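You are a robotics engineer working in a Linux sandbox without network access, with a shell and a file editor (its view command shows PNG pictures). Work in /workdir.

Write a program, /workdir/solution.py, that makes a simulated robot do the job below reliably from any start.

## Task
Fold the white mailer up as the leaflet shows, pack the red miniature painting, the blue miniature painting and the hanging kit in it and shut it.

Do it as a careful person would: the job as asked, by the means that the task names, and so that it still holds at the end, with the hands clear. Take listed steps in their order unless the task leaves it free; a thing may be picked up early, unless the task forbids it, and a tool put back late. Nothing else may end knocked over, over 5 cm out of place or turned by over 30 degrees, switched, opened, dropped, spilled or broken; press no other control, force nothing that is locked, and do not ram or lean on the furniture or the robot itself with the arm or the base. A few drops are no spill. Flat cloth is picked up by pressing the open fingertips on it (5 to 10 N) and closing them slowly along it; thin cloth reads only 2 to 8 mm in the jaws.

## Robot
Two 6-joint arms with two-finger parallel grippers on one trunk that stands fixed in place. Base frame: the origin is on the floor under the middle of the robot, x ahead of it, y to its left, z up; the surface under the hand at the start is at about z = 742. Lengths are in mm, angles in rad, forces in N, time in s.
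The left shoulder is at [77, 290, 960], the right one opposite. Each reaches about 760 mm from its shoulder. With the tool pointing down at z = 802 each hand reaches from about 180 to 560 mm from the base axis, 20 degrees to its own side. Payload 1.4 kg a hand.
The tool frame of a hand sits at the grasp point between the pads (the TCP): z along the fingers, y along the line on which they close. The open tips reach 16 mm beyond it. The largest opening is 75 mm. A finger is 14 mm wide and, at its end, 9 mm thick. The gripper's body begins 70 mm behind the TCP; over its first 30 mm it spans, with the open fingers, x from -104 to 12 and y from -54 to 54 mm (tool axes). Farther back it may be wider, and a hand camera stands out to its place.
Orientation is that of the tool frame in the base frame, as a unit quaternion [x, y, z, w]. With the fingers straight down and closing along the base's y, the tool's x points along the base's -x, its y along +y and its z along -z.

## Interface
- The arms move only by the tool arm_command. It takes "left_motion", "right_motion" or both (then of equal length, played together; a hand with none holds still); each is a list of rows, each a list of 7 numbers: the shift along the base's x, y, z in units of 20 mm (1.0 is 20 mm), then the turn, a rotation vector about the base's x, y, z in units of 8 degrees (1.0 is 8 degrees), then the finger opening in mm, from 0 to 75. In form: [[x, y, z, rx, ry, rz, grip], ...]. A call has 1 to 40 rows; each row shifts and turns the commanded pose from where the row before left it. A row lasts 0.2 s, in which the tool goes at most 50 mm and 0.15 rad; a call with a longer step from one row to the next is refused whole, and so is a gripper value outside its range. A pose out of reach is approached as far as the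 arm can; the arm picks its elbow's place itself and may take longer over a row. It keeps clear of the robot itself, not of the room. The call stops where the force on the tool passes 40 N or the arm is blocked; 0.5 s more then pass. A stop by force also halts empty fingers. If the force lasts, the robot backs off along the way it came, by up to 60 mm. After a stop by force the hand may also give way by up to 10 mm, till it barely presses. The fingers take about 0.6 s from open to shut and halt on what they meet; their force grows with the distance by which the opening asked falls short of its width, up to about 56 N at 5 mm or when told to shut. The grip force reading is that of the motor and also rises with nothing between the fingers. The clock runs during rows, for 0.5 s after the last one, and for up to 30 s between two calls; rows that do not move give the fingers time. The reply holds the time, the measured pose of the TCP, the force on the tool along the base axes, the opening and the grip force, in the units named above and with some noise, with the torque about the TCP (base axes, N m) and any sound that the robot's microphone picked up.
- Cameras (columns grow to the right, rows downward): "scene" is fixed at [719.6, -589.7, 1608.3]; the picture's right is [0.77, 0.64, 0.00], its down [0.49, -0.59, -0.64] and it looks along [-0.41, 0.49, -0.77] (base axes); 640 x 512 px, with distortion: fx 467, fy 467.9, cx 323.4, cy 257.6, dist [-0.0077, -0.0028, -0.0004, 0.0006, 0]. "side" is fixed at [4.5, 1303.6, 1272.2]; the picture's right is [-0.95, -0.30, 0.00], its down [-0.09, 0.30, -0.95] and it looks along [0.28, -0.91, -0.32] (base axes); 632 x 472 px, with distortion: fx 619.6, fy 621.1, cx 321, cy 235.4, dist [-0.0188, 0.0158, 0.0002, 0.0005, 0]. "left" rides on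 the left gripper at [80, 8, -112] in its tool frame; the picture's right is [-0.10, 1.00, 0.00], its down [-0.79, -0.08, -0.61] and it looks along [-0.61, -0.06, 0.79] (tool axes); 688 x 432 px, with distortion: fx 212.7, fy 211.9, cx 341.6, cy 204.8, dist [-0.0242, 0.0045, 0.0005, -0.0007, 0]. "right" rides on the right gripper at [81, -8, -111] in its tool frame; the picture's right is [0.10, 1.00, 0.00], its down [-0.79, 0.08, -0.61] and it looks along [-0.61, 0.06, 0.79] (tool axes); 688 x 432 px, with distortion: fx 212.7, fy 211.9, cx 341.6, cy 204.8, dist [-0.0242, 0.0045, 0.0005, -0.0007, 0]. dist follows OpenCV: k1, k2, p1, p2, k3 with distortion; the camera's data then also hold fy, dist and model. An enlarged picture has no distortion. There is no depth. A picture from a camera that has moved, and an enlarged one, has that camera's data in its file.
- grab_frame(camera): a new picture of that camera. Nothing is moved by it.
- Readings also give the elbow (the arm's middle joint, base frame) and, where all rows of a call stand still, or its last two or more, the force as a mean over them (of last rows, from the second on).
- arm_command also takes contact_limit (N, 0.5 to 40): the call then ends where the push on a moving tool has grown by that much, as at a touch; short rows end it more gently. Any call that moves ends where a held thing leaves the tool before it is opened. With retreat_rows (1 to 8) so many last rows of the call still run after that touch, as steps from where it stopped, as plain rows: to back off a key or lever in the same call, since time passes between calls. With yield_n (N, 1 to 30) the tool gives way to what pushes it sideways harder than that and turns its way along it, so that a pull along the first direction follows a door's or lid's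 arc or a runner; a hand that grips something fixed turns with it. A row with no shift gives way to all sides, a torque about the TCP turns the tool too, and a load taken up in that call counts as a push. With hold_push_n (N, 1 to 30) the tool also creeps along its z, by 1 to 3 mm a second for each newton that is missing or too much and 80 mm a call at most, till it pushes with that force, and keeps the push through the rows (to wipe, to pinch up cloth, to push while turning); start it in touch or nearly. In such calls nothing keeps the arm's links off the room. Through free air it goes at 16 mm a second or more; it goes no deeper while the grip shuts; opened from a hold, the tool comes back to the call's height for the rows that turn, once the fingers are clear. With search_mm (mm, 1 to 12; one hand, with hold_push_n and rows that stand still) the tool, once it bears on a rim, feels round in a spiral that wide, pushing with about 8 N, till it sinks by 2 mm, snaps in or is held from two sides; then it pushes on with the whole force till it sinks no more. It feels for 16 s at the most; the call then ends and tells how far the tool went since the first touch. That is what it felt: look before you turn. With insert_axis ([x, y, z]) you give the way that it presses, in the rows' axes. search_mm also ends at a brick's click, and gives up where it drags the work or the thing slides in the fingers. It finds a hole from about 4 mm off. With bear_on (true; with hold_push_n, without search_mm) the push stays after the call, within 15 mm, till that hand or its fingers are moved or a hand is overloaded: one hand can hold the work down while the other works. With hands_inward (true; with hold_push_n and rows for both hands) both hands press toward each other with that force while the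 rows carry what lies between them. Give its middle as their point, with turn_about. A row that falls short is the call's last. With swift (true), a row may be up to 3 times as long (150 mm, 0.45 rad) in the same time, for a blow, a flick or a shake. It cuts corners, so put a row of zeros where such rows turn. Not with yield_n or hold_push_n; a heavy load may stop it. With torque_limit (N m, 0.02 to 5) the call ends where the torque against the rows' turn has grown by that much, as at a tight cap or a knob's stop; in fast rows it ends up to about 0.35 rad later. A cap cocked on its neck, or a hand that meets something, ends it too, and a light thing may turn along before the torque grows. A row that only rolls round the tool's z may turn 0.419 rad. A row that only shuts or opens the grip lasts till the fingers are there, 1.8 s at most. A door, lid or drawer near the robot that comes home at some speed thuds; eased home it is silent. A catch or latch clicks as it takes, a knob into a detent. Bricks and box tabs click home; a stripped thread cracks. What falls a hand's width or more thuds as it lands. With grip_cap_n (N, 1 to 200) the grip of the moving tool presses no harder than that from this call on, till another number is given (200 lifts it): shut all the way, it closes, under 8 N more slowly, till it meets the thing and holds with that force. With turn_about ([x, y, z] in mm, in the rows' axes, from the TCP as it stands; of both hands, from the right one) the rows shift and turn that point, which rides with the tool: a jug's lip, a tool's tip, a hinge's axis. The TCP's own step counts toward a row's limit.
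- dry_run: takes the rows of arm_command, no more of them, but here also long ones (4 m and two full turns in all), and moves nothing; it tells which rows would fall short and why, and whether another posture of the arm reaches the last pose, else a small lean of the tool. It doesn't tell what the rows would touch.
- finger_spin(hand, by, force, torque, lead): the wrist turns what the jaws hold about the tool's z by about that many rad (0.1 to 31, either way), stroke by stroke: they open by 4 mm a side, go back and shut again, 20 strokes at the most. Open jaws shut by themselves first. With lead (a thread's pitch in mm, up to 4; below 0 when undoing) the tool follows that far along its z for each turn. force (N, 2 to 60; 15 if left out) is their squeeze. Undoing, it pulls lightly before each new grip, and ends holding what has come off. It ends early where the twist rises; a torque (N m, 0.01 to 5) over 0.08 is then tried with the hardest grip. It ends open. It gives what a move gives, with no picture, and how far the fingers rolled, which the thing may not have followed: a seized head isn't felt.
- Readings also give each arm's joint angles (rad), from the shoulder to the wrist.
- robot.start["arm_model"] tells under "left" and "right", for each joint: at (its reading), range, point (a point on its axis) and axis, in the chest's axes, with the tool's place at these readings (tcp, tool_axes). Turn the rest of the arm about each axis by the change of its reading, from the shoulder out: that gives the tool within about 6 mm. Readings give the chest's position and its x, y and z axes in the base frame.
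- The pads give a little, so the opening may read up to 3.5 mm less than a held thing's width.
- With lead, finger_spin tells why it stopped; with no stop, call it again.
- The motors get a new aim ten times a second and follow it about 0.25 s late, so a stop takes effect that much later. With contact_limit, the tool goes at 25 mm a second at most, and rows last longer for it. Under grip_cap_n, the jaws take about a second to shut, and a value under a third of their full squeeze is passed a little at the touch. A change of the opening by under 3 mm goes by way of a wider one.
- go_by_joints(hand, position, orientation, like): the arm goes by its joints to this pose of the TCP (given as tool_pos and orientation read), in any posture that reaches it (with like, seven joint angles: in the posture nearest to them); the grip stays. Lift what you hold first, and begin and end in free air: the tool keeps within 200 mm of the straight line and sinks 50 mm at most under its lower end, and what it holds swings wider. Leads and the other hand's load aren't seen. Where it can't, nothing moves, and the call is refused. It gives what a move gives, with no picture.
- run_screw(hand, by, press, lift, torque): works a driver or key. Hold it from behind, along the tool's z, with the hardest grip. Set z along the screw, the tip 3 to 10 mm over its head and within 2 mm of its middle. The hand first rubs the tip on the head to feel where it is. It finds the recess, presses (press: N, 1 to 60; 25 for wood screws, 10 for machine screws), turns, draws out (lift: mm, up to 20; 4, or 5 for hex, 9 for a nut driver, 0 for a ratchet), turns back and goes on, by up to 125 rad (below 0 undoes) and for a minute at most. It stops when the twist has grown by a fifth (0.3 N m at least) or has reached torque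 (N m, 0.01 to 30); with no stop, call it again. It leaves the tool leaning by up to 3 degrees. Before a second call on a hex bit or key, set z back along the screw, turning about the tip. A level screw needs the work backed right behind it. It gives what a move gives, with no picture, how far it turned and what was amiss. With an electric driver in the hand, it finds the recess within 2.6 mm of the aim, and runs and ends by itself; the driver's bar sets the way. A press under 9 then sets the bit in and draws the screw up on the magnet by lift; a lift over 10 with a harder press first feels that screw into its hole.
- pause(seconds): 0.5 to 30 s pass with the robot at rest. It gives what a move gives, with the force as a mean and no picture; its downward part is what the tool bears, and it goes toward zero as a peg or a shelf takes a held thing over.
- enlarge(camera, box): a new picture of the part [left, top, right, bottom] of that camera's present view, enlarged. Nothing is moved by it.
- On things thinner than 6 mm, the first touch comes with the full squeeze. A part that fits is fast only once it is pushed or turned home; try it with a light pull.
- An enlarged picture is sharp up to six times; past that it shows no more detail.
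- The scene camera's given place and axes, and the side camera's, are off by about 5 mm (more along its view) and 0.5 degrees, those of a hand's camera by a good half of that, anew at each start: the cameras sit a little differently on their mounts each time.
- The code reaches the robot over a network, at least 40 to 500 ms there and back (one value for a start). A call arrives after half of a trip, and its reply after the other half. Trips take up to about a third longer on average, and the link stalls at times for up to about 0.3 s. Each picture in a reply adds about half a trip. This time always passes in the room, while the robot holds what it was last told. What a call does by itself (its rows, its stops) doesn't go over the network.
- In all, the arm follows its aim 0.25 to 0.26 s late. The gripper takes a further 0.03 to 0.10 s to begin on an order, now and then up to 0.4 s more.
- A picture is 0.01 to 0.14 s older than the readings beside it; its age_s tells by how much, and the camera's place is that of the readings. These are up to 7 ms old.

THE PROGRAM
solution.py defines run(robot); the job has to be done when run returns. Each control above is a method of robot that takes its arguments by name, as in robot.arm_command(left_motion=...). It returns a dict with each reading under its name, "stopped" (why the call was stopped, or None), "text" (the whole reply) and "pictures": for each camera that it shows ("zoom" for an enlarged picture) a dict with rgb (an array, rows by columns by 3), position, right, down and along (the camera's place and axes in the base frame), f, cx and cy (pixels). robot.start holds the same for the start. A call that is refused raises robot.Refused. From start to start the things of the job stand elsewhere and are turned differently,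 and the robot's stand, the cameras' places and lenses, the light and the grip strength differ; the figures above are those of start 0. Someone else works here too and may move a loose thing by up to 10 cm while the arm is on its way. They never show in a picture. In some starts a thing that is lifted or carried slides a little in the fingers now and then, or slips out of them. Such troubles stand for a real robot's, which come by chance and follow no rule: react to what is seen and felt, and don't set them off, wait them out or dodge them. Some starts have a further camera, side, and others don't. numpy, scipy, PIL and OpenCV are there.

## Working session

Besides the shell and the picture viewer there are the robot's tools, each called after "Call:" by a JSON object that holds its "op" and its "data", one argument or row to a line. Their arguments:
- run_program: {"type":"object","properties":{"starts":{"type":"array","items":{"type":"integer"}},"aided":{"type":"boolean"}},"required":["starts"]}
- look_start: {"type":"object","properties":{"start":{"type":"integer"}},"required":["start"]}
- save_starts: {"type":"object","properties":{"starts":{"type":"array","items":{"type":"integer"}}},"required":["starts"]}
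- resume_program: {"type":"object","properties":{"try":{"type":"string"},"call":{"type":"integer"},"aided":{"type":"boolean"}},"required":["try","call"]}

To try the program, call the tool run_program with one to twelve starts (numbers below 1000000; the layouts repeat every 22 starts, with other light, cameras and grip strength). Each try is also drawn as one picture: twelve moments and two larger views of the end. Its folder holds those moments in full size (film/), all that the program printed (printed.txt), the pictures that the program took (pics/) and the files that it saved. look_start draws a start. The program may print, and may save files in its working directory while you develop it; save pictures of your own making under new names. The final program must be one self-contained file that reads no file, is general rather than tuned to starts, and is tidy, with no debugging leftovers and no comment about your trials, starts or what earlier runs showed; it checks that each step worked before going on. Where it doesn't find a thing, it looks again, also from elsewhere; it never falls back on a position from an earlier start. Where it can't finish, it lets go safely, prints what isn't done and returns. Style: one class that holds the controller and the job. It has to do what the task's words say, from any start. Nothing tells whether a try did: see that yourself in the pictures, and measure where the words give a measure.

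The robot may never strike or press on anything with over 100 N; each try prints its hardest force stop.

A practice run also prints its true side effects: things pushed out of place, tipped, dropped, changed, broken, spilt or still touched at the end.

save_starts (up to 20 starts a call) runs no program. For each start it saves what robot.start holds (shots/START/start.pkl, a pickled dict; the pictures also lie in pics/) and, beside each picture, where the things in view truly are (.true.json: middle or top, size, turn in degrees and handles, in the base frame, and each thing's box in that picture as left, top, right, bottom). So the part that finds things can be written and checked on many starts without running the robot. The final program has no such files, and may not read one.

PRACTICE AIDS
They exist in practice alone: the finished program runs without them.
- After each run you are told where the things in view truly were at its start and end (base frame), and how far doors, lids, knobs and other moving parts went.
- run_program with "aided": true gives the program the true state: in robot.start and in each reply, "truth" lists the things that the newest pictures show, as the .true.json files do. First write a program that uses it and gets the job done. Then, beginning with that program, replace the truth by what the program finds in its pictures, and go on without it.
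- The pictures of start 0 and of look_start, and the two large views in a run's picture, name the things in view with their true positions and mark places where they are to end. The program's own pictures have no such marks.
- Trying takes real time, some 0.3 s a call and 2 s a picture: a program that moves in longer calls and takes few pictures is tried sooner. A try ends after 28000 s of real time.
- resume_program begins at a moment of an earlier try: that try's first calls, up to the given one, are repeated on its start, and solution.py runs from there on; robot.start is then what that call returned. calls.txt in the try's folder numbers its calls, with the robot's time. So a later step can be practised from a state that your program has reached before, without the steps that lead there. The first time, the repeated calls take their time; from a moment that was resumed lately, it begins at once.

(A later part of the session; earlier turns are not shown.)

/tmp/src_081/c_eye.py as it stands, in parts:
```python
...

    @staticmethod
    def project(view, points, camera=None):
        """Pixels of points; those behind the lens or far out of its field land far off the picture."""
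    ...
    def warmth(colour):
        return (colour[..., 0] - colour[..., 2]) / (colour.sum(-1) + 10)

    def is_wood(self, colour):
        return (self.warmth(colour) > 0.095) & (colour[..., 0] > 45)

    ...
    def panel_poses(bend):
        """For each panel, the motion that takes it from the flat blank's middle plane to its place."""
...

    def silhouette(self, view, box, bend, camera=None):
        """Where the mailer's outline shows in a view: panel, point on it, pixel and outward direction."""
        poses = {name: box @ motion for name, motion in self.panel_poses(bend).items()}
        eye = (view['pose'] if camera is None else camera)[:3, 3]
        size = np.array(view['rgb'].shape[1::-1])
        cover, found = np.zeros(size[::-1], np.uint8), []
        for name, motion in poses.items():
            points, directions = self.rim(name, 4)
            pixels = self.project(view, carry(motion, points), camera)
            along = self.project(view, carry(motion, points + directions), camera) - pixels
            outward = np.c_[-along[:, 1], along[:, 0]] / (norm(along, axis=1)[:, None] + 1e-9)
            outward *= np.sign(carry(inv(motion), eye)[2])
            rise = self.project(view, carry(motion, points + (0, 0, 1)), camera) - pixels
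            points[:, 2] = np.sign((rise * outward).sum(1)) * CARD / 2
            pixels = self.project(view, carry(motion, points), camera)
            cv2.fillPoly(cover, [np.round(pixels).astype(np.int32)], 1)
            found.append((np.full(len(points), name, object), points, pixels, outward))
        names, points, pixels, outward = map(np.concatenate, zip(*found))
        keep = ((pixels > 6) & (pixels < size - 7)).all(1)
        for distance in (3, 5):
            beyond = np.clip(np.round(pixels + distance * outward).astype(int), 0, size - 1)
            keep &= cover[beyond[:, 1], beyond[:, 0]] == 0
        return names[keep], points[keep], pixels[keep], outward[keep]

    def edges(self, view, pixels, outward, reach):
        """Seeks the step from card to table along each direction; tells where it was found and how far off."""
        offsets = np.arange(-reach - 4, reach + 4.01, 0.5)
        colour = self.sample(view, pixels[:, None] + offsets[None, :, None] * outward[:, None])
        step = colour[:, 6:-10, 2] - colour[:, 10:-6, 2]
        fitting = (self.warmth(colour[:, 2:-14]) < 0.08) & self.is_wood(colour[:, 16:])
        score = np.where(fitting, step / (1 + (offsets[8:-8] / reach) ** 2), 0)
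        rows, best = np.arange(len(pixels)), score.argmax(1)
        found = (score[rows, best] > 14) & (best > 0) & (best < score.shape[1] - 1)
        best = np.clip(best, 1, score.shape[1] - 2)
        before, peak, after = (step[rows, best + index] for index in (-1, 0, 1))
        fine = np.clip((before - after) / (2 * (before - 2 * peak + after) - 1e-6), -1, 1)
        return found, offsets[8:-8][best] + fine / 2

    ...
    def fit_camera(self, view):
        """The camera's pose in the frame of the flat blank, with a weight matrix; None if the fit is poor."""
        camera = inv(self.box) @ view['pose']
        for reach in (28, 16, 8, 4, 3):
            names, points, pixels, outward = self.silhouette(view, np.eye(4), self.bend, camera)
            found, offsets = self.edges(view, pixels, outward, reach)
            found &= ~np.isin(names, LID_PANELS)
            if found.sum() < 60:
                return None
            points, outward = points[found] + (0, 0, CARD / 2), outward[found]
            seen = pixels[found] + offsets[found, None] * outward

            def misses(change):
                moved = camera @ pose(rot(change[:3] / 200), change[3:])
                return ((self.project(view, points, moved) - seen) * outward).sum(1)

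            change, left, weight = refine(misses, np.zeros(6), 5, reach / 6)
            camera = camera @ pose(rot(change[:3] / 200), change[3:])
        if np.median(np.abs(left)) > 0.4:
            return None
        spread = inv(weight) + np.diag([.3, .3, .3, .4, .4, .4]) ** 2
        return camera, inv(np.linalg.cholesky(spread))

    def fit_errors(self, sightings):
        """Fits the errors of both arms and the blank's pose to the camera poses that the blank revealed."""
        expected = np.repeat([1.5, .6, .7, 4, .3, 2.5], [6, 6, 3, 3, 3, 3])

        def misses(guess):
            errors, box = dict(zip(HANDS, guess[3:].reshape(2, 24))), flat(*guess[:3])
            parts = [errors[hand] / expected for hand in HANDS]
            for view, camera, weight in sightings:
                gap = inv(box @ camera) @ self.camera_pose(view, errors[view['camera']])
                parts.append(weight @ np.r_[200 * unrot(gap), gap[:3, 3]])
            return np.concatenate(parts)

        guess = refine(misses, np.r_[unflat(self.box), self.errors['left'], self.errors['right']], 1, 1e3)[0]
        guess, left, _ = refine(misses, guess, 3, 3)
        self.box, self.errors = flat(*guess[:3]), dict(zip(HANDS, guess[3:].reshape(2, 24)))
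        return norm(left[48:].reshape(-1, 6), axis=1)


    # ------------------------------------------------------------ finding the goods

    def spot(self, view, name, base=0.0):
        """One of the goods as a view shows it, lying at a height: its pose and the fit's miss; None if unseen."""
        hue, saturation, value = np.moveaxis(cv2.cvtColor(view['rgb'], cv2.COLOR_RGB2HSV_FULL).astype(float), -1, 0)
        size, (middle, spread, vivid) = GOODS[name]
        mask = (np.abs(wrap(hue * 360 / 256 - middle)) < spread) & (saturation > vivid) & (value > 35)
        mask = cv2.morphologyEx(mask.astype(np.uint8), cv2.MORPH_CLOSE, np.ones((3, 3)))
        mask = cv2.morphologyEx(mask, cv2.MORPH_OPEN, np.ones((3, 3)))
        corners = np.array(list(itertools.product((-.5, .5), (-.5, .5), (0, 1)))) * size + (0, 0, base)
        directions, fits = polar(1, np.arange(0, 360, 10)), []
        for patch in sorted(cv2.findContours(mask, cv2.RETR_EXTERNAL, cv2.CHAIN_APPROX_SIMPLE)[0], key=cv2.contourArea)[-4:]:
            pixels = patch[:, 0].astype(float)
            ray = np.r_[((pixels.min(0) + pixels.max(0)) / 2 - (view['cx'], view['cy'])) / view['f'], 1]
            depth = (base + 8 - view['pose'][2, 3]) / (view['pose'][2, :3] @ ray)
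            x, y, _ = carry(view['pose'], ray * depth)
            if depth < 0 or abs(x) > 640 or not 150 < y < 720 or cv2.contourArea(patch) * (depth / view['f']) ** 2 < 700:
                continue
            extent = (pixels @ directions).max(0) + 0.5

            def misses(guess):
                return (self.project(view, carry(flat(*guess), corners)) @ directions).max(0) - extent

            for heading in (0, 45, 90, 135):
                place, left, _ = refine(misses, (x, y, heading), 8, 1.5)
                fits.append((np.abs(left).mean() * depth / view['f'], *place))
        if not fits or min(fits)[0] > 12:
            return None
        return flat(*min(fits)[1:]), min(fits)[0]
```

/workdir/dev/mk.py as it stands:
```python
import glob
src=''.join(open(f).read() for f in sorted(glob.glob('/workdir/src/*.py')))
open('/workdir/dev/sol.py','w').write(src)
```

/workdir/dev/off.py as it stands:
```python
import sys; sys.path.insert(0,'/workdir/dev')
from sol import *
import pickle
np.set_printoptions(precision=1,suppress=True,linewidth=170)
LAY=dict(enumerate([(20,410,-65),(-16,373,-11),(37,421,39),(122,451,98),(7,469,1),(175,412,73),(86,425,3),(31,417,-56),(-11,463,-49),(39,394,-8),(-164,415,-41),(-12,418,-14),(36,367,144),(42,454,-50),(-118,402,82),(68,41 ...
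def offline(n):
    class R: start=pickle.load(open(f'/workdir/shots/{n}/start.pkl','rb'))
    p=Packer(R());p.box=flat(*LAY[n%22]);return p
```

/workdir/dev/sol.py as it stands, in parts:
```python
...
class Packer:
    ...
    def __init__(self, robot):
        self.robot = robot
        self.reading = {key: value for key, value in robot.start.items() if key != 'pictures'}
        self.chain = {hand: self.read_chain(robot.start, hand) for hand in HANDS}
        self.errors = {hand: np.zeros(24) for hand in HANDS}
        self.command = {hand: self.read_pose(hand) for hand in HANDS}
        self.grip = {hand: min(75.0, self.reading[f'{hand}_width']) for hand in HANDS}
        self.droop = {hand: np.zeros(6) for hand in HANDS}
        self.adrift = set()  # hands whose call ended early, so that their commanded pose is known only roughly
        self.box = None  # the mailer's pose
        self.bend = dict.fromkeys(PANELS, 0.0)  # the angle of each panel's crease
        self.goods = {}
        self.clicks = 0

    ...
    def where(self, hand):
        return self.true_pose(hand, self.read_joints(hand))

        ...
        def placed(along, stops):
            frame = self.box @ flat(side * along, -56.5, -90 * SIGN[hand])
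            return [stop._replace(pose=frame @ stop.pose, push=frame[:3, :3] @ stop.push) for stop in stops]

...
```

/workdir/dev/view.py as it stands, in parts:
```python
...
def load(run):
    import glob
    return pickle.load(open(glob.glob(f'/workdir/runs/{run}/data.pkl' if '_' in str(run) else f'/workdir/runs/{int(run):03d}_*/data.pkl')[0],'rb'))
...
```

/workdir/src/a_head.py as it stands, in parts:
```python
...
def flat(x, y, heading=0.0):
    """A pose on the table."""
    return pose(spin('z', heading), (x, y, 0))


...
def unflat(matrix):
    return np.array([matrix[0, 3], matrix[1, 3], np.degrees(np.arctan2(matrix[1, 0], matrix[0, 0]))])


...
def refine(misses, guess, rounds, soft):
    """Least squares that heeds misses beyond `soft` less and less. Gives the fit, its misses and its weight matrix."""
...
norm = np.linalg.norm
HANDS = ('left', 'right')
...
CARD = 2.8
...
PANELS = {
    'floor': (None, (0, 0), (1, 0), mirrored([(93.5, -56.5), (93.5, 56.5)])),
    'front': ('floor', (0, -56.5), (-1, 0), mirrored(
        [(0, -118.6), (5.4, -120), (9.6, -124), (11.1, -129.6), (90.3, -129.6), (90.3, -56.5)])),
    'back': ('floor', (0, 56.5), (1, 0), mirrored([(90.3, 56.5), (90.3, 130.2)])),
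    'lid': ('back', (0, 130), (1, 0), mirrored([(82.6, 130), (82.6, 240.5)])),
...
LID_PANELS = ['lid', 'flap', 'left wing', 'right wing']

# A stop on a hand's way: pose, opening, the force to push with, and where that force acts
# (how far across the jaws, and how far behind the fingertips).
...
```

View /tmp/v.png

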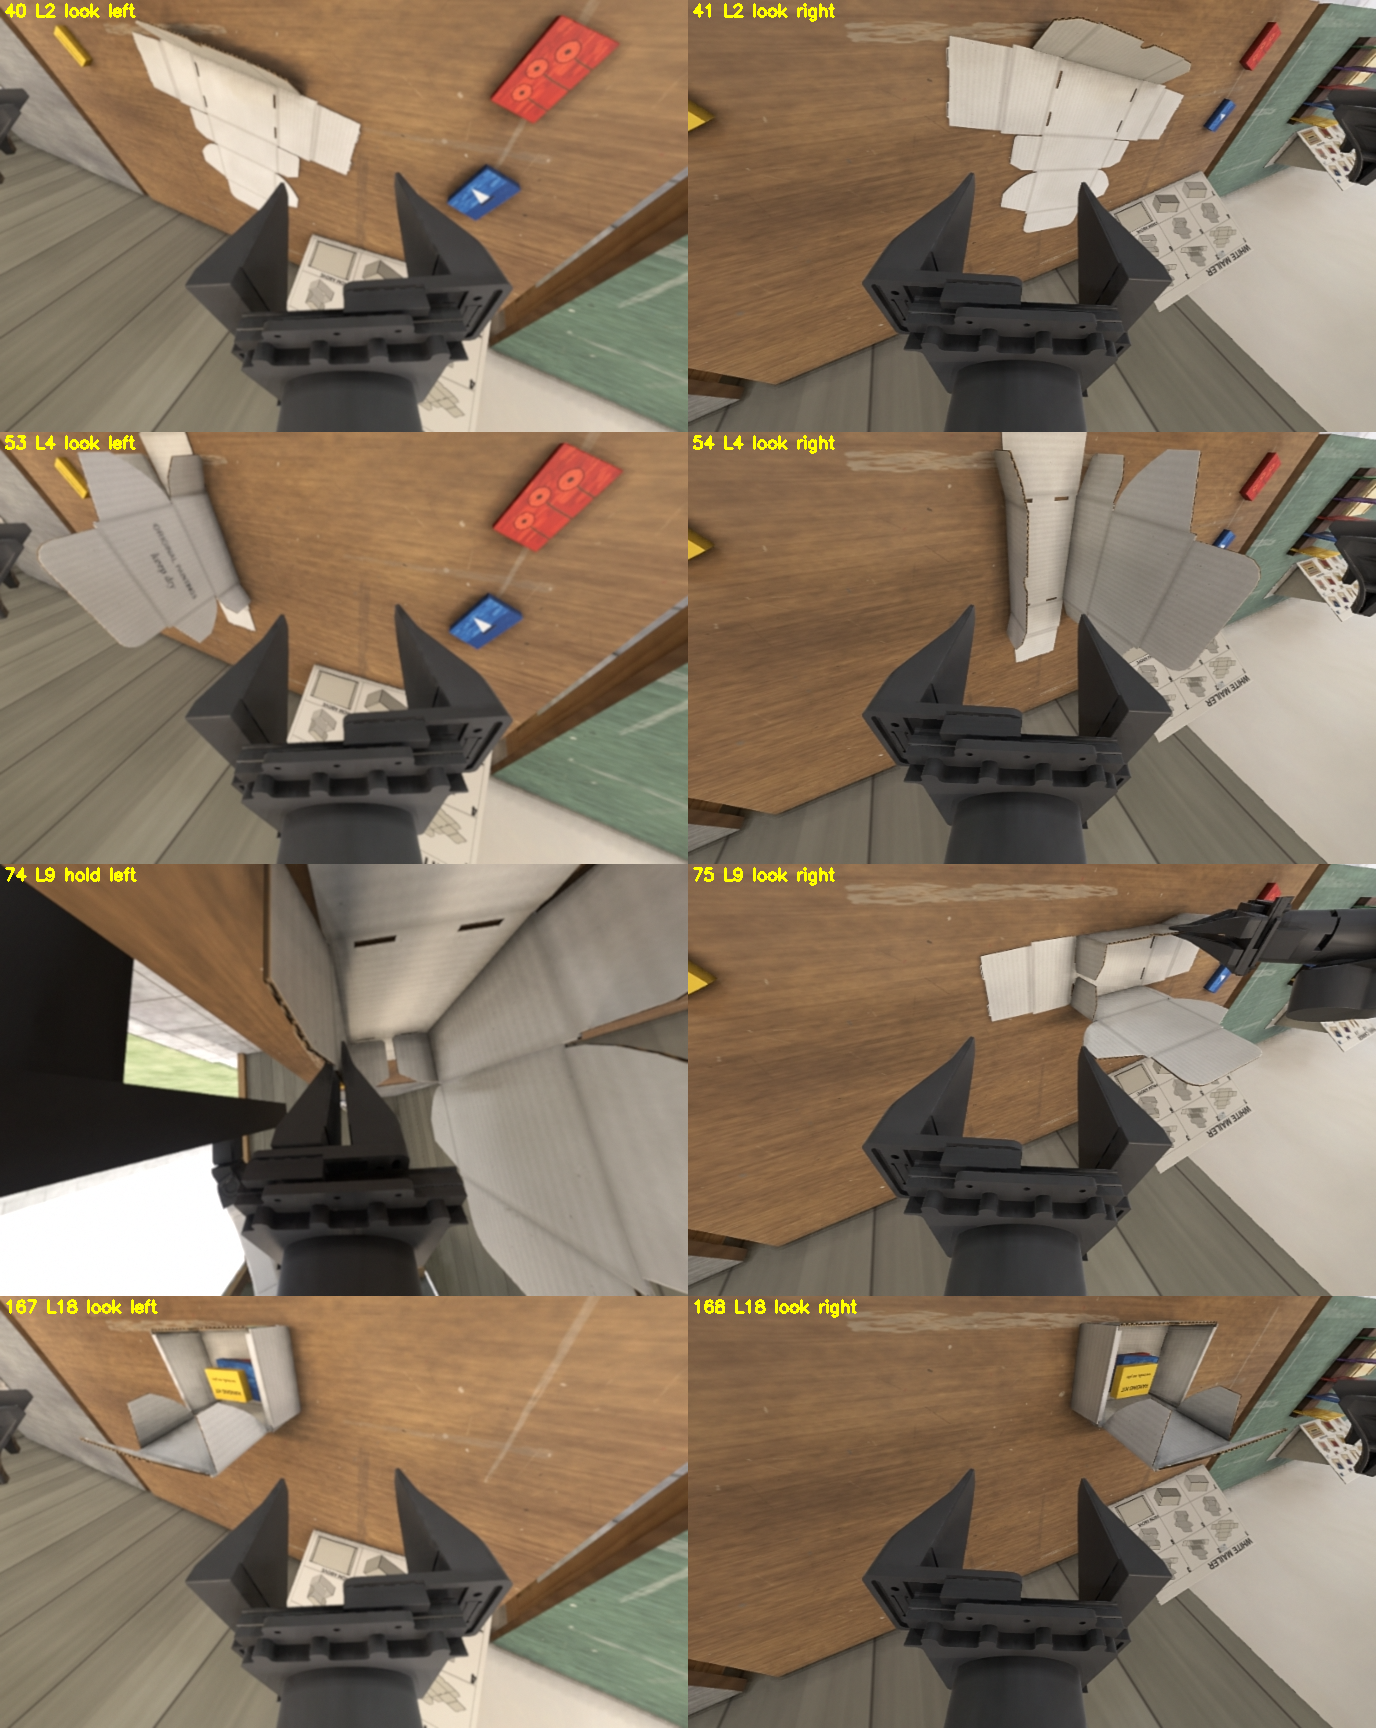

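```bash
cd /workdir; cp -r src /tmp/src_087; python3 - <<'E'
def sub(f,a,b):
    s=open(f).read();assert s.count(a)==1,(f,a,s.count(a));open(f,'w').write(s.replace(a,b))
s=open('src/c_eye.py').read()
i=s.index("    def silhouette(self");j=s.index("    def edges(self")
s=s[:i]+'''    def survey(self):
        """The flat blank as a map of panel numbers, and its rims' points: their panels, places and directions."""
        chart = np.full((700, 700), -1, np.int32)
        for number, (*_, outline) in enumerate(PANELS.values()):
            cv2.fillPoly(chart, [np.round(np.array(outline) + 350).astype(np.int32)], number)
        rims = [self.rim(name, 5) for name in PANELS]
        numbers = np.repeat(np.arange(len(rims)), [len(points) for points, _ in rims])
        return chart, numbers, *map(np.concatenate, zip(*rims))

    def depths(self, poses, eye, points):
        """For each panel and point, how far along the line of sight the panel lies (1: at the point)."""
        start = np.einsum('pji,pj->pi', poses[:, :3, :3], eye - poses[:, :3, 3])[:, None]
        rays = (points - eye) @ poses[:, :3, :3]
        depth = -start[..., 2] / (rays[..., 2] + 1e-9)
        x, y = (np.clip(start[..., axis] + depth * rays[..., axis] + 350.5, 0, 699).astype(int) for axis in (0, 1))
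        return np.where((self.chart[y, x] == np.arange(len(poses))[:, None]) & (depth > 0), depth, np.inf)

    def contour(self, view, poses, camera=None):
        """The card's edges that a view must show; `clear` are those with no other card behind them."""
        camera = view['pose'] if camera is None else camera
        eye, turns, numbers = camera[:3, 3], poses[self.rim_panel, :3, :3], self.rim_panel
        points = np.einsum('nij,nj->ni', turns, self.rim_point) + poses[numbers, :3, 3]
        along, normal = np.einsum('nij,nj->ni', turns, self.rim_direction), turns[:, :, 2]
        distance = norm(points - eye, axis=1)
        across = np.cross(points - eye, along) * np.sign(((eye - points) * normal).sum(1))[:, None]
        across /= norm(across, axis=1)[:, None] + 1e-9
        side = np.sign((across * normal).sum(1)) * CARD / 2
        shown = self.depths(poses, eye, points).min(0) > 1 - 5 / distance
        points = points + side[:, None] * normal
        behind = self.depths(poses, eye, points + across * (3.5 * distance / view['f'])[:, None])
        depth, facing = behind.min(0), np.abs((poses[behind.argmin(0), :3, 2] * normal).sum(1))
        pixels = self.project(view, points, camera)
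        tangent = self.project(view, points + along, camera) - pixels
        length = norm(tangent, axis=1)
        outward = np.c_[-tangent[:, 1], tangent[:, 0]] / (length[:, None] + 1e-9)
        outward *= np.sign(((eye - points) * normal).sum(1))[:, None]
        shown &= ((pixels > 6) & (pixels < np.array(view['rgb'].shape[1::-1]) - 7)).all(1)
        shown &= (facing < 0.8) | (np.abs(depth - 1) * distance > 25)
        local = self.rim_point + side[:, None] * (0, 0, 1)
        return Contour(*(part[shown] for part in (numbers, local, pixels, outward, length, np.isinf(depth))))

'''+s[j:]
open('src/c_eye.py','w').write(s)
sub('src/c_eye.py','''            names, points, pixels, outward = self.silhouette(view, np.eye(4), self.bend, camera)
            found, offsets = self.edges(view, pixels, outward, reach)
            found &= ~np.isin(names, LID_PANELS)
            if found.sum() < 60:
''','''            panels, points, pixels, outward, _, clear = self.contour(view, self.placed(np.eye(4), self.bend), camera)
            found, offsets = self.edges(view, pixels, outward, reach)
            found &= clear & ~np.isin(panels, [list(PANELS).index(name) for name in LID_PANELS])
            if found.sum() < 50:
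''')
sub('src/c_eye.py','''    @staticmethod
    def rim(name, spacing):''','''    def placed(self, box, bend):
        return box @ np.array(list(self.panel_poses(bend).values()))

    @staticmethod
    def rim(name, spacing):''')
sub('src/c_eye.py','''        return norm(left[48:].reshape(-1, 6), axis=1)

''','''        return norm(left[48:].reshape(-1, 6), axis=1)

    def prepare(self, view):
        """Adds to a view where it shows wood and the robot, and how its brightness slopes."""
        colour = cv2.GaussianBlur(view['colour'], (0, 0), 0.7)
        robot = ((colour.max(-1) < 85) & (self.warmth(colour) < 0.07)).astype(np.uint8)
        view['free'] = cv2.dilate(cv2.morphologyEx(robot, cv2.MORPH_OPEN, np.ones((5, 5))), np.ones((7, 7))) == 0
        view['wood'] = cv2.morphologyEx(self.is_wood(colour).astype(np.uint8), cv2.MORPH_OPEN, np.ones((3, 3)))
        view['slope'] = np.stack(np.gradient(np.log(colour[..., 2] + 20))[::-1], -1)
        return view

    def evidence(self, views, box, bend):
        """How well the views bear a shape out: edges count for it, and their lack or wood in its place against it."""
        poses, total = self.placed(box, bend), 0
        for view in views:
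            _, _, pixels, outward, length, _ = self.contour(view, poses)
            x, y = np.round(pixels + np.array([-3, -1, 0, 1])[:, None, None] * outward).astype(int).transpose(2, 0, 1)
            slope = view['slope'][y[1:], x[1:]]
            step = np.abs((slope * outward).sum(-1)) - np.abs(slope[..., 0] * outward[:, 1] - slope[..., 1] * outward[:, 0])
            votes = np.clip((step * [[.7], [1], [.7]]).max(0) / 0.02 - 0.6, -0.6, None)
            votes = np.minimum(votes, 1 + votes / 10) - 1.5 * view['wood'][y[0], x[0]]
            total += (votes * np.minimum(length, 0.8) * view['free'][y[2], x[2]]).sum()
        return total

    def fit_box(self, views, box, bend, names, reaches):
        """Fits the mailer's pose and the named creases to its outline against the table; tells the share found."""
        for reach in reaches:
            sights, count = [], 0
            for view in views:
                panels, points, pixels, outward, _, clear = self.contour(view, self.placed(box, bend))
                found, offsets = self.edges(view, pixels, outward, reach)
                found &= clear
                sights.append((view, panels[found], np.c_[points, np.ones(len(points))][found],
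                               (pixels + offsets[:, None] * outward)[found], outward[found]))
                count += found.sum()

            def changed(change):
                return box @ flat(*change[:3]), {**bend, **{name: bend[name] + more for name, more in zip(names, change[3:])}}

            def misses(change):
                poses = self.placed(*changed(change))
                return np.concatenate([((self.project(view, np.einsum('nij,nj->ni', poses[panels, :3], points)) - seen)
                                        * outward).sum(1) for view, panels, points, seen, outward in sights]
                                      + [change * np.r_[[.1] * 3, [.4] * len(names)]])

            change, left, _ = refine(misses, np.zeros(3 + len(names)), 3, max(0.7, reach / 5))
            box, bend = changed(change)
        return box, bend, (np.abs(left) < 1).sum()

    def scan(self, views, box, bend, name, span):
        """The angle of one crease that the views bear out best, within a span of its present one."""
        low, high = next(limits for kind, limits in PLAY.items() if name.endswith(kind))
        for step, width in ((2 if name in ('back', 'lid') else 4, span), (1, 3)):
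            angles = [angle for angle in bend[name] + np.arange(-width, width + 1, step) if low <= angle <= high]
            bend = max(({**bend, name: angle} for angle in angles or [np.clip(bend[name], low, high)]),
                       key=lambda trial: self.evidence(views, box, trial) - abs(trial[name] - bend[name]) / 100)
        return bend

    def fit_mailer(self, views, names, bend):
        """The mailer's pose and shape, starting from a guess at its creases, of which the named may be far off."""
        walls = [name for name in ('front', 'back') if bend[name] > 20]
        box, bend, _ = self.fit_box(views, self.box, bend, walls, (24, 12, 6, 3))
        for span in (240, 12):
            for name in names:
                bend = self.scan(views, box, bend, name, span)
            box, bend, found = self.fit_box(views, box, bend, walls, (4, 2))
        return self.evidence(views, box, bend), found, box, bend
''')
sub('src/a_head.py','''# A stop on a hand's way''','''PLAY = {'front': (-4, 120), 'back': (40, 100), 'lid': (-12, 104), 'flap': (-12, 130), 'ear': (-76, 130),
        'outer': (-2, 94), 'top': (-2, 100), 'inner': (-2, 112), 'wing': (-8, 130)}  # the angles that creases may have

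# Points on the card's edges in a view: panel, place in the blank, pixel, outward direction, pixels per mm.
Contour = namedtuple('Contour', 'panels points pixels outward scale clear')

# A stop on a hand's way''')
sub('src/a_head.py','''        self.goods = {}
''','''        self.chart, self.rim_panel, self.rim_point, self.rim_direction = self.survey()
        self.goods = {}
''')
E
cd dev; python3 mk.py; cat > vis.py <<'E'
from view import *
from off import *
from h import sh
import glob,time
def looks(pat):
    for f in sorted(glob.glob(f'/workdir/runs/{pat}/data.pkl')):
        D=pickle.load(open(f,'rb'));G={}
        for p in D['pics']:
            if p['tag'].startswith('L') and p['camera'] in HANDS: G.setdefault(int(p['tag'].split()[0][1:]),[]).append(p)
        for k,V in G.items():
            for v in V: v['colour']=v['rgb'].astype(np.float32)
            t=V[-1];true=flat(*unflat(D['gauge']@t['tb']));ang={n:t['tang'].get(n,0.) for n in PANELS}
            yield f.split('/')[3],k,V,true,ang
def draw(P,v,box,bend,z=2):
    im=cv2.resize(v['rgb'],None,fx=z,fy=z,interpolation=cv2.INTER_CUBIC);c=P.contour(v,P.placed(box,bend))
    for u,o,cl in zip(c.pixels,c.outward,c.clear):
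        a=((u+.5)*z-.5).round().astype(int);cv2.line(im,tuple(a),tuple((a+o*3).round().astype(int)),(255,0,0) if cl else (0,0,255),1)
    lo=np.maximum(0,c.pixels.min(0)*z-20).astype(int);hi=(c.pixels.max(0)*z+20).astype(int)
    return im[lo[1]:hi[1],lo[0]:hi[0]]
def tile(ims,name='/tmp/v.png',W=1500):
    S=np.zeros((2400,W,3),np.uint8);x=y=h=0
    for im in ims:
        im=im[:,:W]
        if x+im.shape[1]>W: x,y,h=0,y+h+4,0
        S[y:y+im.shape[0],x:x+im.shape[1]]=im;x+=im.shape[1]+4;h=max(h,im.shape[0])
    cv2.imwrite(name,S[:y+h,:,::-1])
if __name__=='__main__':
    P=offline(0);ims=[]
    for run,k,V,true,ang in looks(sys.argv[1]):
        if str(k) in sys.argv[2].split(','): ims+=[draw(P,v,true,ang,3 if 'look' in v['tag'] else 1) for v in V]
    tile(ims)
E
python3 vis.py 087_start9 9,18
```

```text
Traceback (most recent call last):
  File "<stdin>", line 140, in <module>
  File "<stdin>", line 2, in sub
AssertionError: ('src/a_head.py', '        self.goods = {}\n', 0)
Traceback (most recent call last):
  File "/workdir/dev/vis.py", line 30, in <module>
    if str(k) in sys.argv[2].split(','): ims+=[draw(P,v,true,ang,3 if 'look' in v['tag'] else 1) for v in V]
                                               ~~~~^^^^^^^^^^^^^^^^^^^^^^^^^^^^^^^^^^^^^^^^^^^^^
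  File "/workdir/dev/vis.py", line 15, in draw
    im=cv2.resize(v['rgb'],None,fx=z,fy=z,interpolation=cv2.INTER_CUBIC);c=P.contour(v,P.placed(box,bend))
                                                                           ~~~~~~~~~^^^^^^^^^^^^^^^^^^^^^^
  File "/workdir/dev/sol.py", line 523, in contour
    eye, turns, numbers = camera[:3, 3], poses[self.rim_panel, :3, :3], self.rim_panel
                                               ^^^^^^^^^^^^^^
AttributeError: 'Packer' object has no attribute 'rim_panel'. Did you mean: 'on_panel'?
```

View /tmp/v.png

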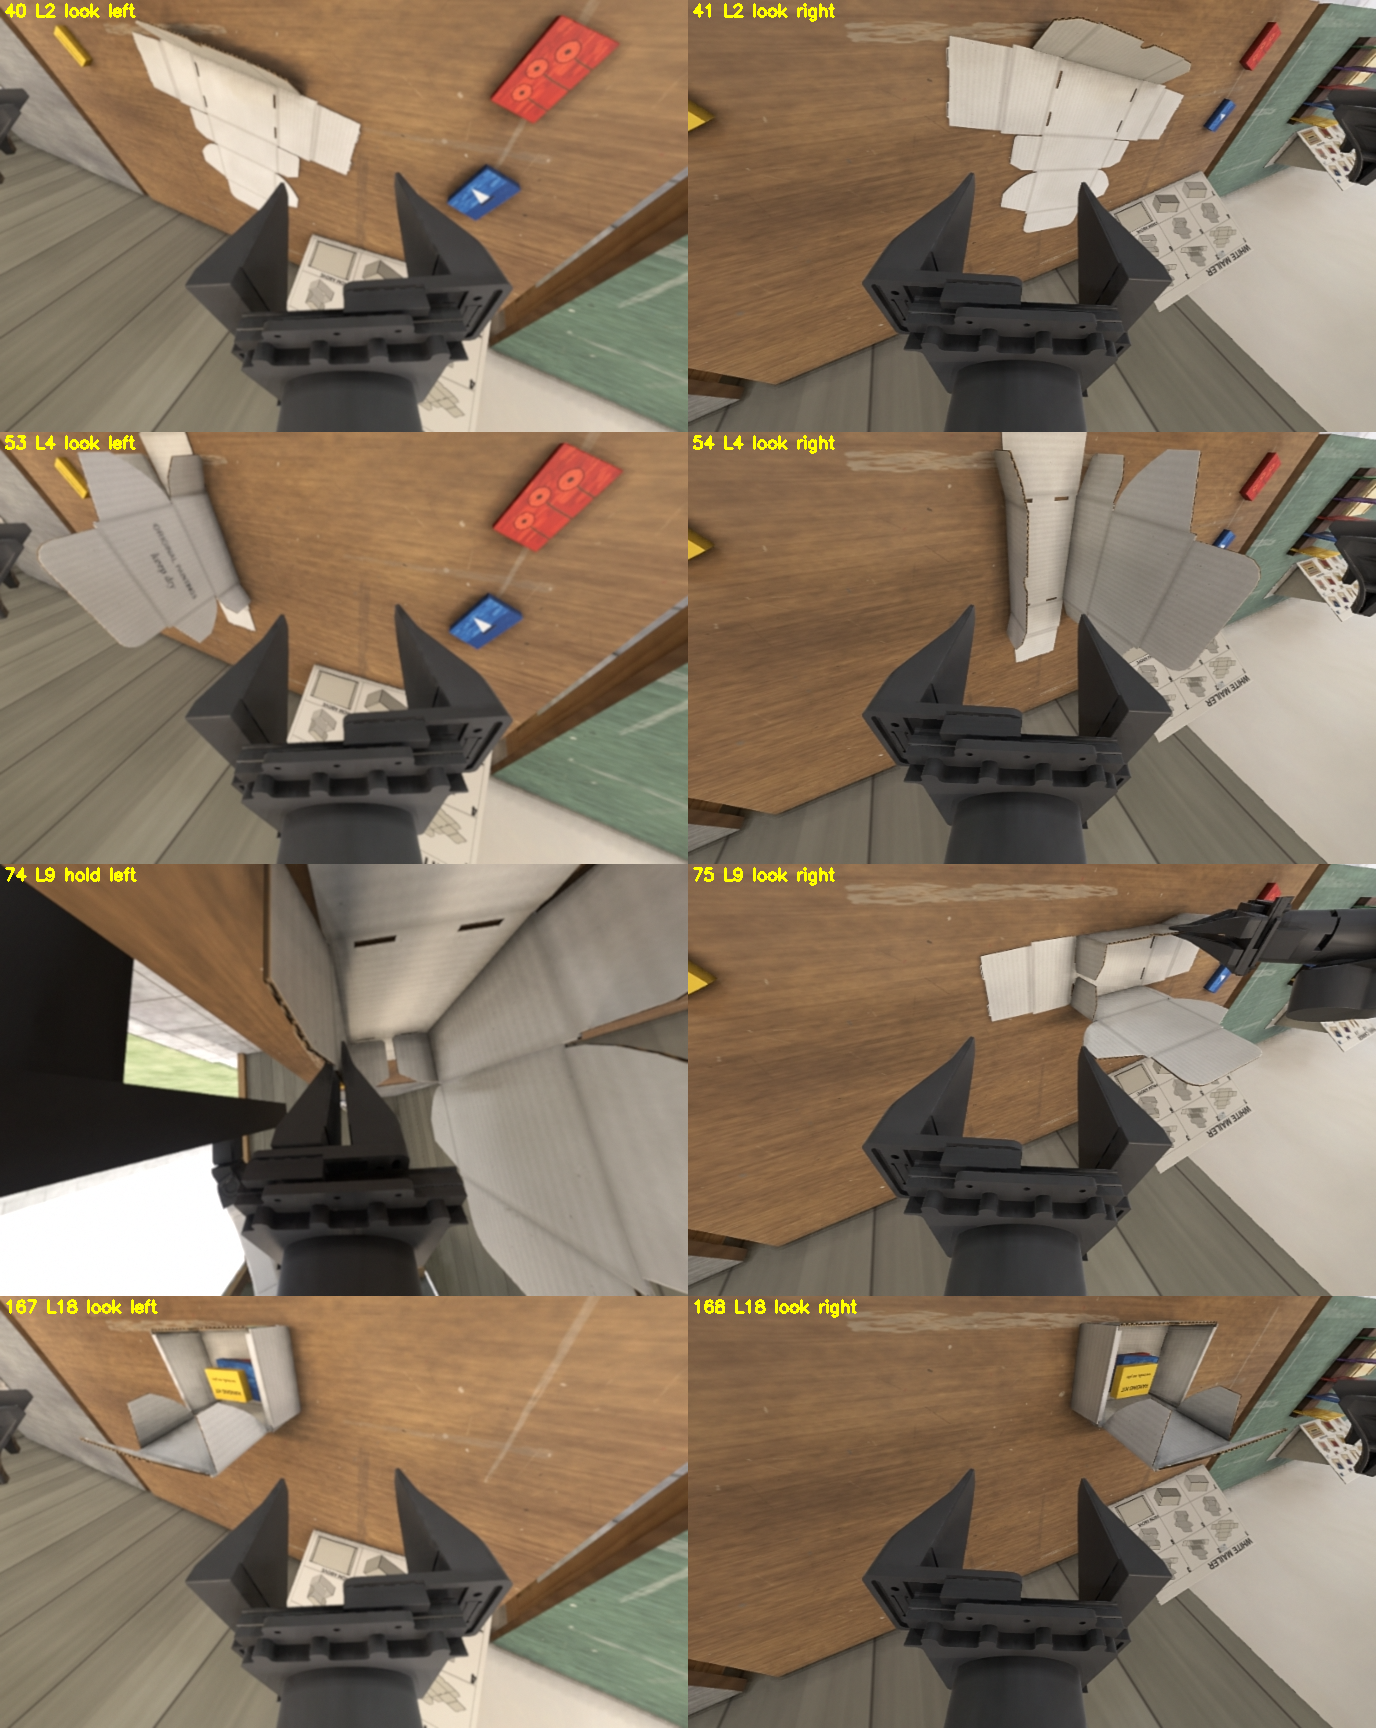

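```bash
cd /workdir; grep -n "self.goods = {}" src/*.py; sed -i 's/^        self.goods = {}$/        self.chart, self.rim_panel, self.rim_point, self.rim_direction = self.survey()\n        self.goods = {}/' src/b_ctl.py; cat > dev/ed.py <<'E'
def sub(f,a,b):
    f='/workdir/'+f;s=open(f).read();assert s.count(a)==1,(f,a[:60],s.count(a));open(f,'w').write(s.replace(a,b))
def fn(f,name,new):
    """replace a method (with its decorator) by new text"""
    import re
    f='/workdir/'+f;s=open(f).read();m=re.search(r'(    @staticmethod\n)?    def '+name+r'\(',s);assert m,name
    e=re.compile(r'\n    (@staticmethod|def |# ----)').search(s,m.end());j=e.start()+1 if e else len(s)
    open(f,'w').write(s[:m.start()]+(new.strip('\n')+('\n\n' if e else '\n') if new else '')+s[j:])
E
cd dev; python3 mk.py; rm /tmp/v.png; python3 vis.py 087_start9 9,18
```

```text
src/b_ctl.py:19:        self.goods = {}
```

View /tmp/v.png

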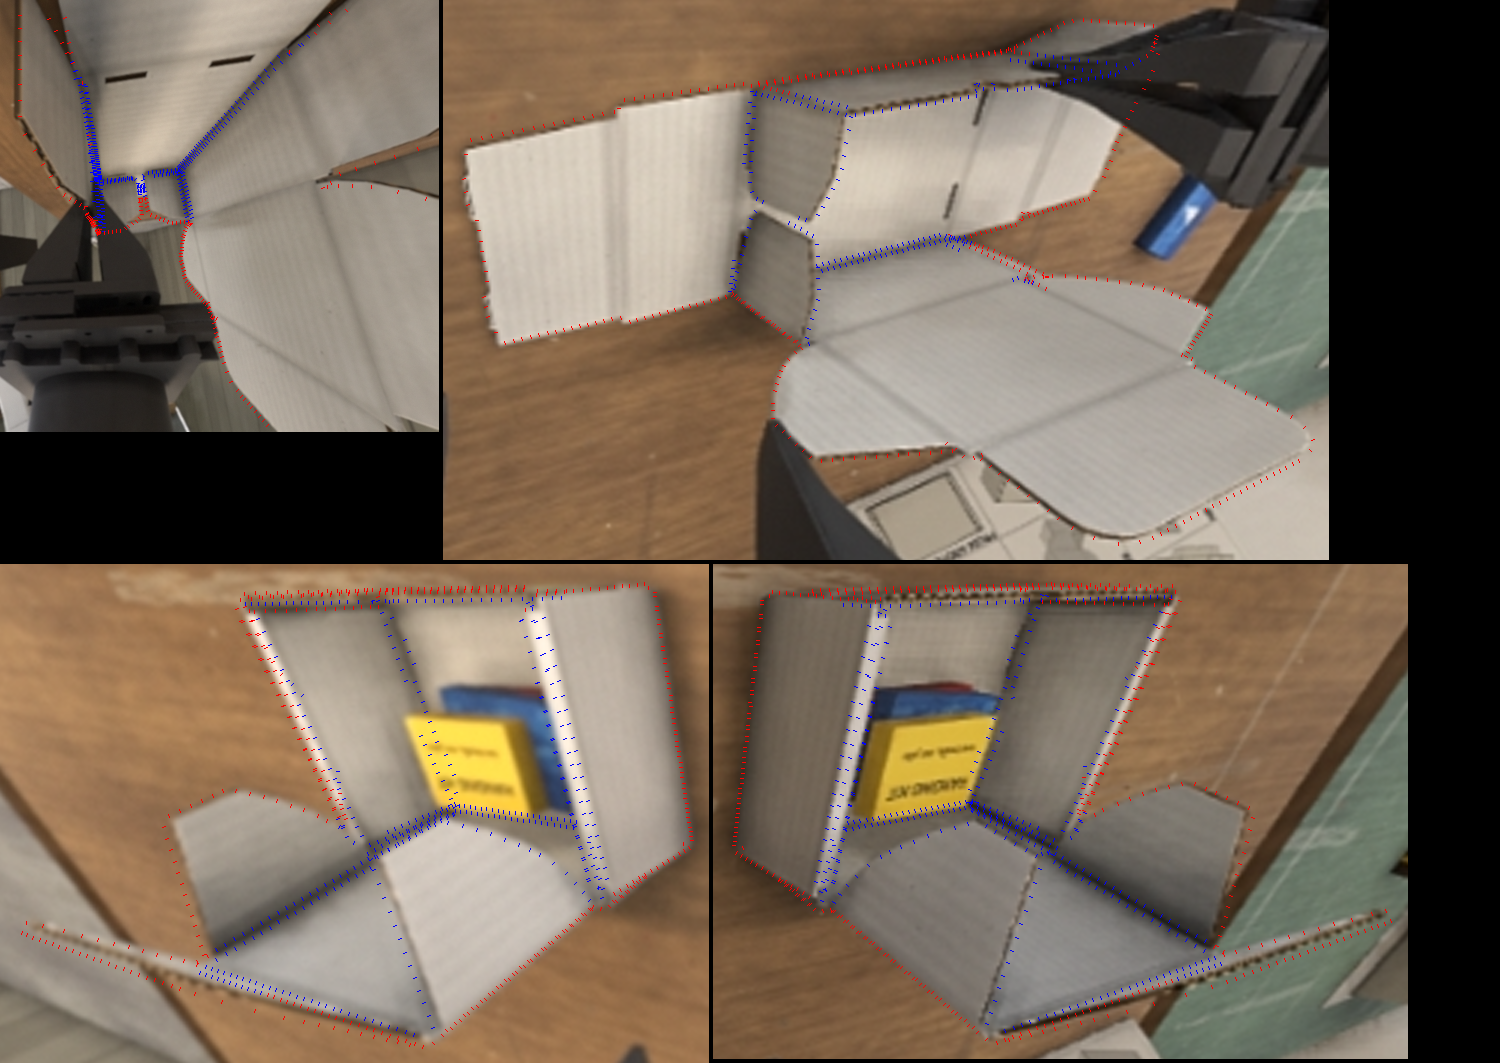

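```bash
cd /workdir/dev; cat > ev.py <<'E'
from vis import *
P=offline(0);mode=sys.argv[2];hold=len(sys.argv)>3 and sys.argv[3]=='h';E=[];prev=None;last=None;rng=np.random.default_rng(0)
for run,k,V,true,ang in looks(sys.argv[1]):
    if run!=last: prev=dict.fromkeys(PANELS,0.);last=run
    names=[n for n in PANELS if abs(ang[n]-prev[n])>4]
    guess={n:(round(a/10)*10 if n in names else a) for n,a in ang.items()} if mode=='e' else dict(prev)
    if mode!='e':
        for n in names:
            if n.endswith(('outer','top','inner','back','lid')) or n=='front' and ang[n]>70: guess[n]=round(ang[n]/10)*10
    if ang['back']>20 and 'back' not in names: names.append('back')
    names=[n for n in PANELS if n in names]
    W=[P.prepare(v) for v in V if hold or 'look' in v['tag']];P.box=V[-1]['box'];t=time.time()
    e0=unflat(inv(true)@P.box)
    sc,found,box,bend=P.fit_mailer(W,names,guess);t=time.time()-t
    e=unflat(inv(true)@box);E.append(e)
    print(run,k,len(W),f'ev {sc:.0f}/{P.evidence(W,true,ang):.0f} n{found}',e0.round().astype(int),e,*[f'{sh(n)}{ang[n]:.0f}:{bend[n]-ang[n]:+.0f}' for n in PANELS if abs(bend[n]-ang[n])>2 or n=='back' and ang[n]>20],f'{t:.1f}s',flush=True)
    prev=ang
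E=np.array(E);print('median',np.median(np.abs(E),0),'90%',np.percentile(np.abs(E),90,0))
E
export OMP_NUM_THREADS=1 OPENBLAS_NUM_THREADS=1; python3 ev.py '087_start[038]' e > /tmp/a.txt & python3 ev.py '087_start[71]*' p > /tmp/b.txt; wait; cat /tmp/a.txt /tmp/b.txt | sed 's/087_start//;s/  */ /g'
```

```text
0 1 2 ev 543/528 n475 [0 0 0] [-1.2 0.3 0.1] 0.6s
0 2 2 ev 580/577 n450 [ 1 -4 2] [ 0.6 -0.2 0.1] 1.7s
0 3 2 ev 718/667 n565 [-1 1 1] [0.7 0.5 0.3] 1.8s
0 4 2 ev 684/660 n405 [-3 0 0] [ 0.4 -0.5 0.2] B84:+0 rbe-21:-4 9.0s
0 5 2 ev 960/908 n462 [-2 5 0] [0.5 0.6 0.4] B83:+1 2.5s
0 6 2 ev 872/890 n485 [-3 0 0] [ 1. 0.1 -0.1] B82:+1 1.8s
0 7 1 ev 399/383 n265 [ 1 -1 0] [-0.5 -1.3 0.1] F87:+2 B74:+0 2.0s
0 8 1 ev 419/399 n265 [ 1 -1 -1] [ 1. 0.6 -0.2] B74:+1 rfe92:-2 2.4s
0 9 1 ev 362/368 n260 [0 1 1] [0.5 1.8 0.7] F87:-9 B91:+1 1.4s
0 10 2 ev 997/918 n465 [-16 -16 1] [-1.2 0.9 0.6] B89:+1 rbe90:-4 rt88:+8 ri92:-4 6.2s
0 11 1 ev 425/406 n259 [-3 -2 1] [-2.3 -0.2 0.7] F87:-4 B84:+1 lbe100:-4 2.2s
0 12 1 ev 463/427 n290 [0 1 0] [-1.8 0.8 0.6] F88:-6 B84:+2 lfe92:-6 2.2s
0 13 2 ev 1047/976 n488 [0 5 0] [-0.1 1.5 0.6] B84:+2 lbe90:-4 lt92:+6 li88:-3 6.9s
0 14 2 ev 1102/1064 n464 [0 0 0] [-1.1 1.4 0.7] B85:+0 2.6s
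0 15 2 ev 1062/1067 n472 [0 0 0] [-0.8 1.2 0.7] B85:+0 2.7s
0 16 2 ev 1036/979 n443 [0 0 0] [-1.9 1.5 0.9] B85:+1 2.6s
0 17 2 ev 1062/1047 n379 [2 0 0] [-0. 1. 0.1] F87:+7 B84:+0 4.2s
0 18 2 ev 1154/907 n461 [-4 1 1] [-0.4 2.1 0.9] B84:+0 T53:+4 4.9s
0 19 2 ev 914/898 n357 [6 6 3] [ 0.4 -1.1 1.4] F87:+2 B87:-0 T83:-3 4.3s
3 1 2 ev 661/663 n506 [0 0 0] [ 0.7 -0.5 -0. ] 0.5s
3 2 2 ev 815/822 n531 [ 2 -2 2] [-0.1 -0.6 0.1] 1.3s
3 3 2 ev 687/639 n359 [-3 -4 1] [-0.1 -0.5 0.8] B87:+1 rbe-29:-8 8.8s
3 4 2 ev 976/829 n365 [-2 -2 0] [ 1.1 -1.7 0.3] B86:+0 1.7s
3 5 2 ev 896/874 n459 [ 3 -5 0] [ 0.8 -1.2 0.2] B86:+0 1.4s
3 6 1 ev 423/393 n259 [ 1 -3 0] [ 1.8 -0.5 0.4] B77:+0 1.8s
3 7 1 ev 443/397 n281 [ 9 -11 -2] [ 0.8 -0.3 0.7] B78:+0 rfe97:-5 2.6s
3 8 1 ev 366/404 n269 [0 1 0] [2.1 0.6 0.4] F86:-12 B92:+1 1.0s
3 9 2 ev 892/757 n407 [ 1 -3 0] [ 0.8 -1.4 0.9] F86:+2 B87:-0 rbe92:+3 5.8s
8 1 2 ev 644/638 n592 [0 0 0] [-0.5 0.1 -0. ] 0.4s
8 2 2 ev 728/694 n611 [ 2 -3 1] [-0.2 -0.8 -0.6] 1.4s
8 3 2 ev 712/629 n550 [2 1 0] [-0. -2.7 -0.8] 1.8s
8 4 2 ev 681/649 n358 [-1 -1 1] [-1.8 -0.8 -0.6] B84:+1 rbe-22:-4 6.9s
8 5 2 ev 943/803 n420 [-4 0 0] [-0.5 -0.8 -0.4] B83:+1 2.1s
8 6 2 ev 928/866 n500 [ 1 -5 0] [ 0.6 -0.9 -0.3] B82:+1 1.9s
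8 7 1 ev 439/426 n270 [1 1 0] [ 0.8 0.2 -0.1] B73:+1 1.9s
8 8 1 ev 395/439 n264 [ 2 -2 -1] [ 0.8 0.3 -0.3] F88:-10 B75:+0 rfe95:-9 1.8s
8 9 1 ev 395/437 n267 [0 0 0] [ 1. -0.2 -0.3] F88:-9 B91:+1 1.1s
8 10 2 ev 1033/982 n486 [1 0 0] [-2.3 0. -0.1] B89:+1 rfe90:-6 rbe90:-6 rt93:+4 7.5s
8 11 1 ev 484/443 n271 [-4 -6 1] [-1.3 -0.2 -0.3] F87:+2 B85:+1 2.2s
8 12 1 ev 503/425 n275 [-5 -7 2] [-0.9 -0.1 0.2] F88:-7 B85:+2 lfe96:-8 2.6s
8 13 2 ev 985/852 n449 [ 21 -19 -2] [-0.1 0.3 -0.4] F87:-2 B85:+2 lfe90:-8 lbe90:-8 li86:+4 8.5s
8 14 2 ev 1027/977 n430 [ 1 -2 1] [-1.5 0.4 0.3] F87:-2 B86:+1 2.3s
8 15 2 ev 1011/972 n423 [0 0 0] [-0.8 0.7 0.2] F87:-2 B86:+1 2.2s
8 16 2 ev 933/910 n441 [0 0 0] [-0.9 1. -0.1] F87:-2 B86:+1 2.4s
8 17 2 ev 1054/1044 n337 [2 0 0] [-2. 4.3 -0.1] F87:+2 B85:+2 3.4s
8 18 2 ev 1081/975 n348 [-1 -1 0] [-1.9 2.2 0. ] F87:+6 B85:+1 T53:+3 5.2s
8 19 2 ev -528/-244 n9 [ 18 -198 -80] [ -15.8 -182.3 -88.5] F87:+6 B91:+6 L7:+67 T78:-46 4.4s
median [0.8 0.7 0.3] 90% [1.9 1.9 0.8]
11 1 2 ev 646/638 n563 [0 0 0] [ 0.4 0.3 -0.1] 0.6s
13 1 2 ev 598/595 n591 [0 0 0] [-0.4 -0.1 0. ] 0.7s
13 2 2 ev 690/670 n564 [ 1 -1 0] [ 0.7 -0.2 -0.5] 1.5s
13 3 2 ev 716/766 n583 [2 2 0] [-0.6 0.5 -0.5] 0.6s
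13 4 2 ev 655/634 n402 [ 0 -1 1] [-0.9 -0.3 -0.2] B85:+0 7.7s
13 5 2 ev 937/867 n428 [0 5 0] [-0.1 -0.1 0.2] B84:+1 3.2s
13 6 2 ev 891/889 n483 [ 1 1 -1] [ 0.6 -0.6 -0.1] F89:+3 B84:+1 2.3s
13 7 1 ev 412/405 n268 [ 1 -2 -1] [ 0.7 0.2 -0.5] F88:+2 B76:+1 1.6s
13 8 1 ev 408/399 n271 [ 21 -24 -4] [1. 0.5 0.1] B76:+1 2.1s
13 9 1 ev 411/396 n290 [-1 2 0] [ 0.5 1.6 -0.8] B92:+1 1.1s
13 10 2 ev 839/810 n443 [ 1 -1 0] [-2.2 0.7 0.2] F86:+3 B90:+1 rfe-64:+152 rt94:+4 ri86:+2 7.0s
13 11 1 ev 438/392 n279 [-3 -2 1] [-0.7 -1.7 -0.3] F87:+3 B85:+1 lbe101:-2 1.6s
13 12 1 ev 361/268 n197 [-16 -20 3] [ 1. 0.5 -0.2] F89:-9 B85:+4 lfe-12:+3 rfe-68:+3 1.9s
13 13 2 ev 888/821 n446 [1 3 0] [-0.2 1.2 -0.1] F87:-2 B85:+2 lbe90:-8 li85:+5 rfe-65:-3 8.3s
13 14 2 ev 942/916 n434 [ 0 -1 0] [-0.5 1.6 -0.2] B85:+0 2.8s
13 15 2 ev 896/892 n438 [ 1 -2 1] [-0.6 1.4 0.1] B85:+1 2.6s
13 16 2 ev 890/885 n413 [0 0 0] [ 0.6 0.5 -0.5] F87:-2 B85:+1 2.5s
13 17 2 ev 973/925 n351 [ 5 -3 -1] [-1.1 0. 0.1] F87:-3 B85:+1 4.0s
13 18 2 ev 1035/992 n414 [ 0 -1 0] [-1.1 0.6 -0. ] F87:-2 B85:-0 T53:+6 4.4s
13 19 2 ev 793/818 n386 [3 8 0] [-1.1 0.2 0.1] F86:-4 B85:+1 L98:+2 lw89:-3 4.6s
7 1 2 ev 589/588 n462 [0 0 0] [ 0.4 0.5 -0.1] 0.6s
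7 2 2 ev 835/712 n534 [ 2 -6 2] [-0.3 -1.3 -0.9] 1.5s
7 3 2 ev 825/801 n567 [1 0 0] [-0.2 -1. -0.3] 0.6s
7 4 2 ev 755/698 n415 [-1 1 0] [-2.1 -0.5 -0.1] B83:+0 lfe-35:-2 7.4s
7 5 2 ev 1041/937 n411 [-3 3 -1] [ 0.3 -0.8 -0.4] B83:+1 3.0s
7 6 2 ev 942/930 n491 [-1 -2 -1] [ 0.7 -0.7 -0.3] F89:+2 B82:+1 1.3s
7 7 1 ev 458/470 n265 [0 1 0] [-0. 0.9 -0.4] B71:+1 2.0s
7 8 1 ev 475/432 n250 [ 8 -8 -3] [ 1. 0.5 -0.6] B74:+0 rfe95:-4 2.3s
7 9 1 ev 481/435 n277 [-1 1 0] [ 0.5 1.2 -0.9] B91:+1 1.3s
7 10 2 ev 1041/1039 n479 [-1 1 0] [-1.5 1.1 0.1] F86:+2 B89:+0 rfe90:-4 rbe90:-4 rt93:+3 ri86:+3 6.6s
7 11 1 ev 525/431 n275 [-3 -3 0] [-2.3 -2.4 -0.2] F87:+3 B85:+1 lbe99:-9 1.9s
7 12 1 ev 506/457 n276 [1 1 0] [-2.7 -0.4 0.4] F88:-7 B85:+1 lfe93:-9 1.8s
7 13 2 ev 1034/982 n433 [ 1 -3 -1] [-0.2 0.6 -0.1] F86:+8 B85:+2 lfe90:+3 lbe90:-8 lt94:+4 li86:+2 5.5s
7 14 2 ev 1106/1132 n422 [0 0 0] [-1. -0.4 0.2] F86:+8 B86:+0 1.8s
7 15 2 ev 1095/1133 n431 [0 0 0] [-0.6 0. 0. ] F86:+8 B86:+1 2.4s
7 16 2 ev 952/1020 n402 [0 0 0] [-0.2 0.7 -0.5] F86:+8 B86:+0 1.7s
7 17 2 ev 1164/1232 n335 [-2 -1 -1] [-1.2 3.5 1. ] B86:+2 2.7s
7 18 2 ev 1195/1130 n420 [ 0 0 -1] [-0.9 1.6 -0.6] B85:+1 T50:+2 4.6s
7 19 2 ev 992/969 n430 [ 4 8 -2] [-1. -0.2 -0.7] B87:+0 4.3s
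median [0.7 0.6 0.2] 90% [1.6 1.6 0.7]
```

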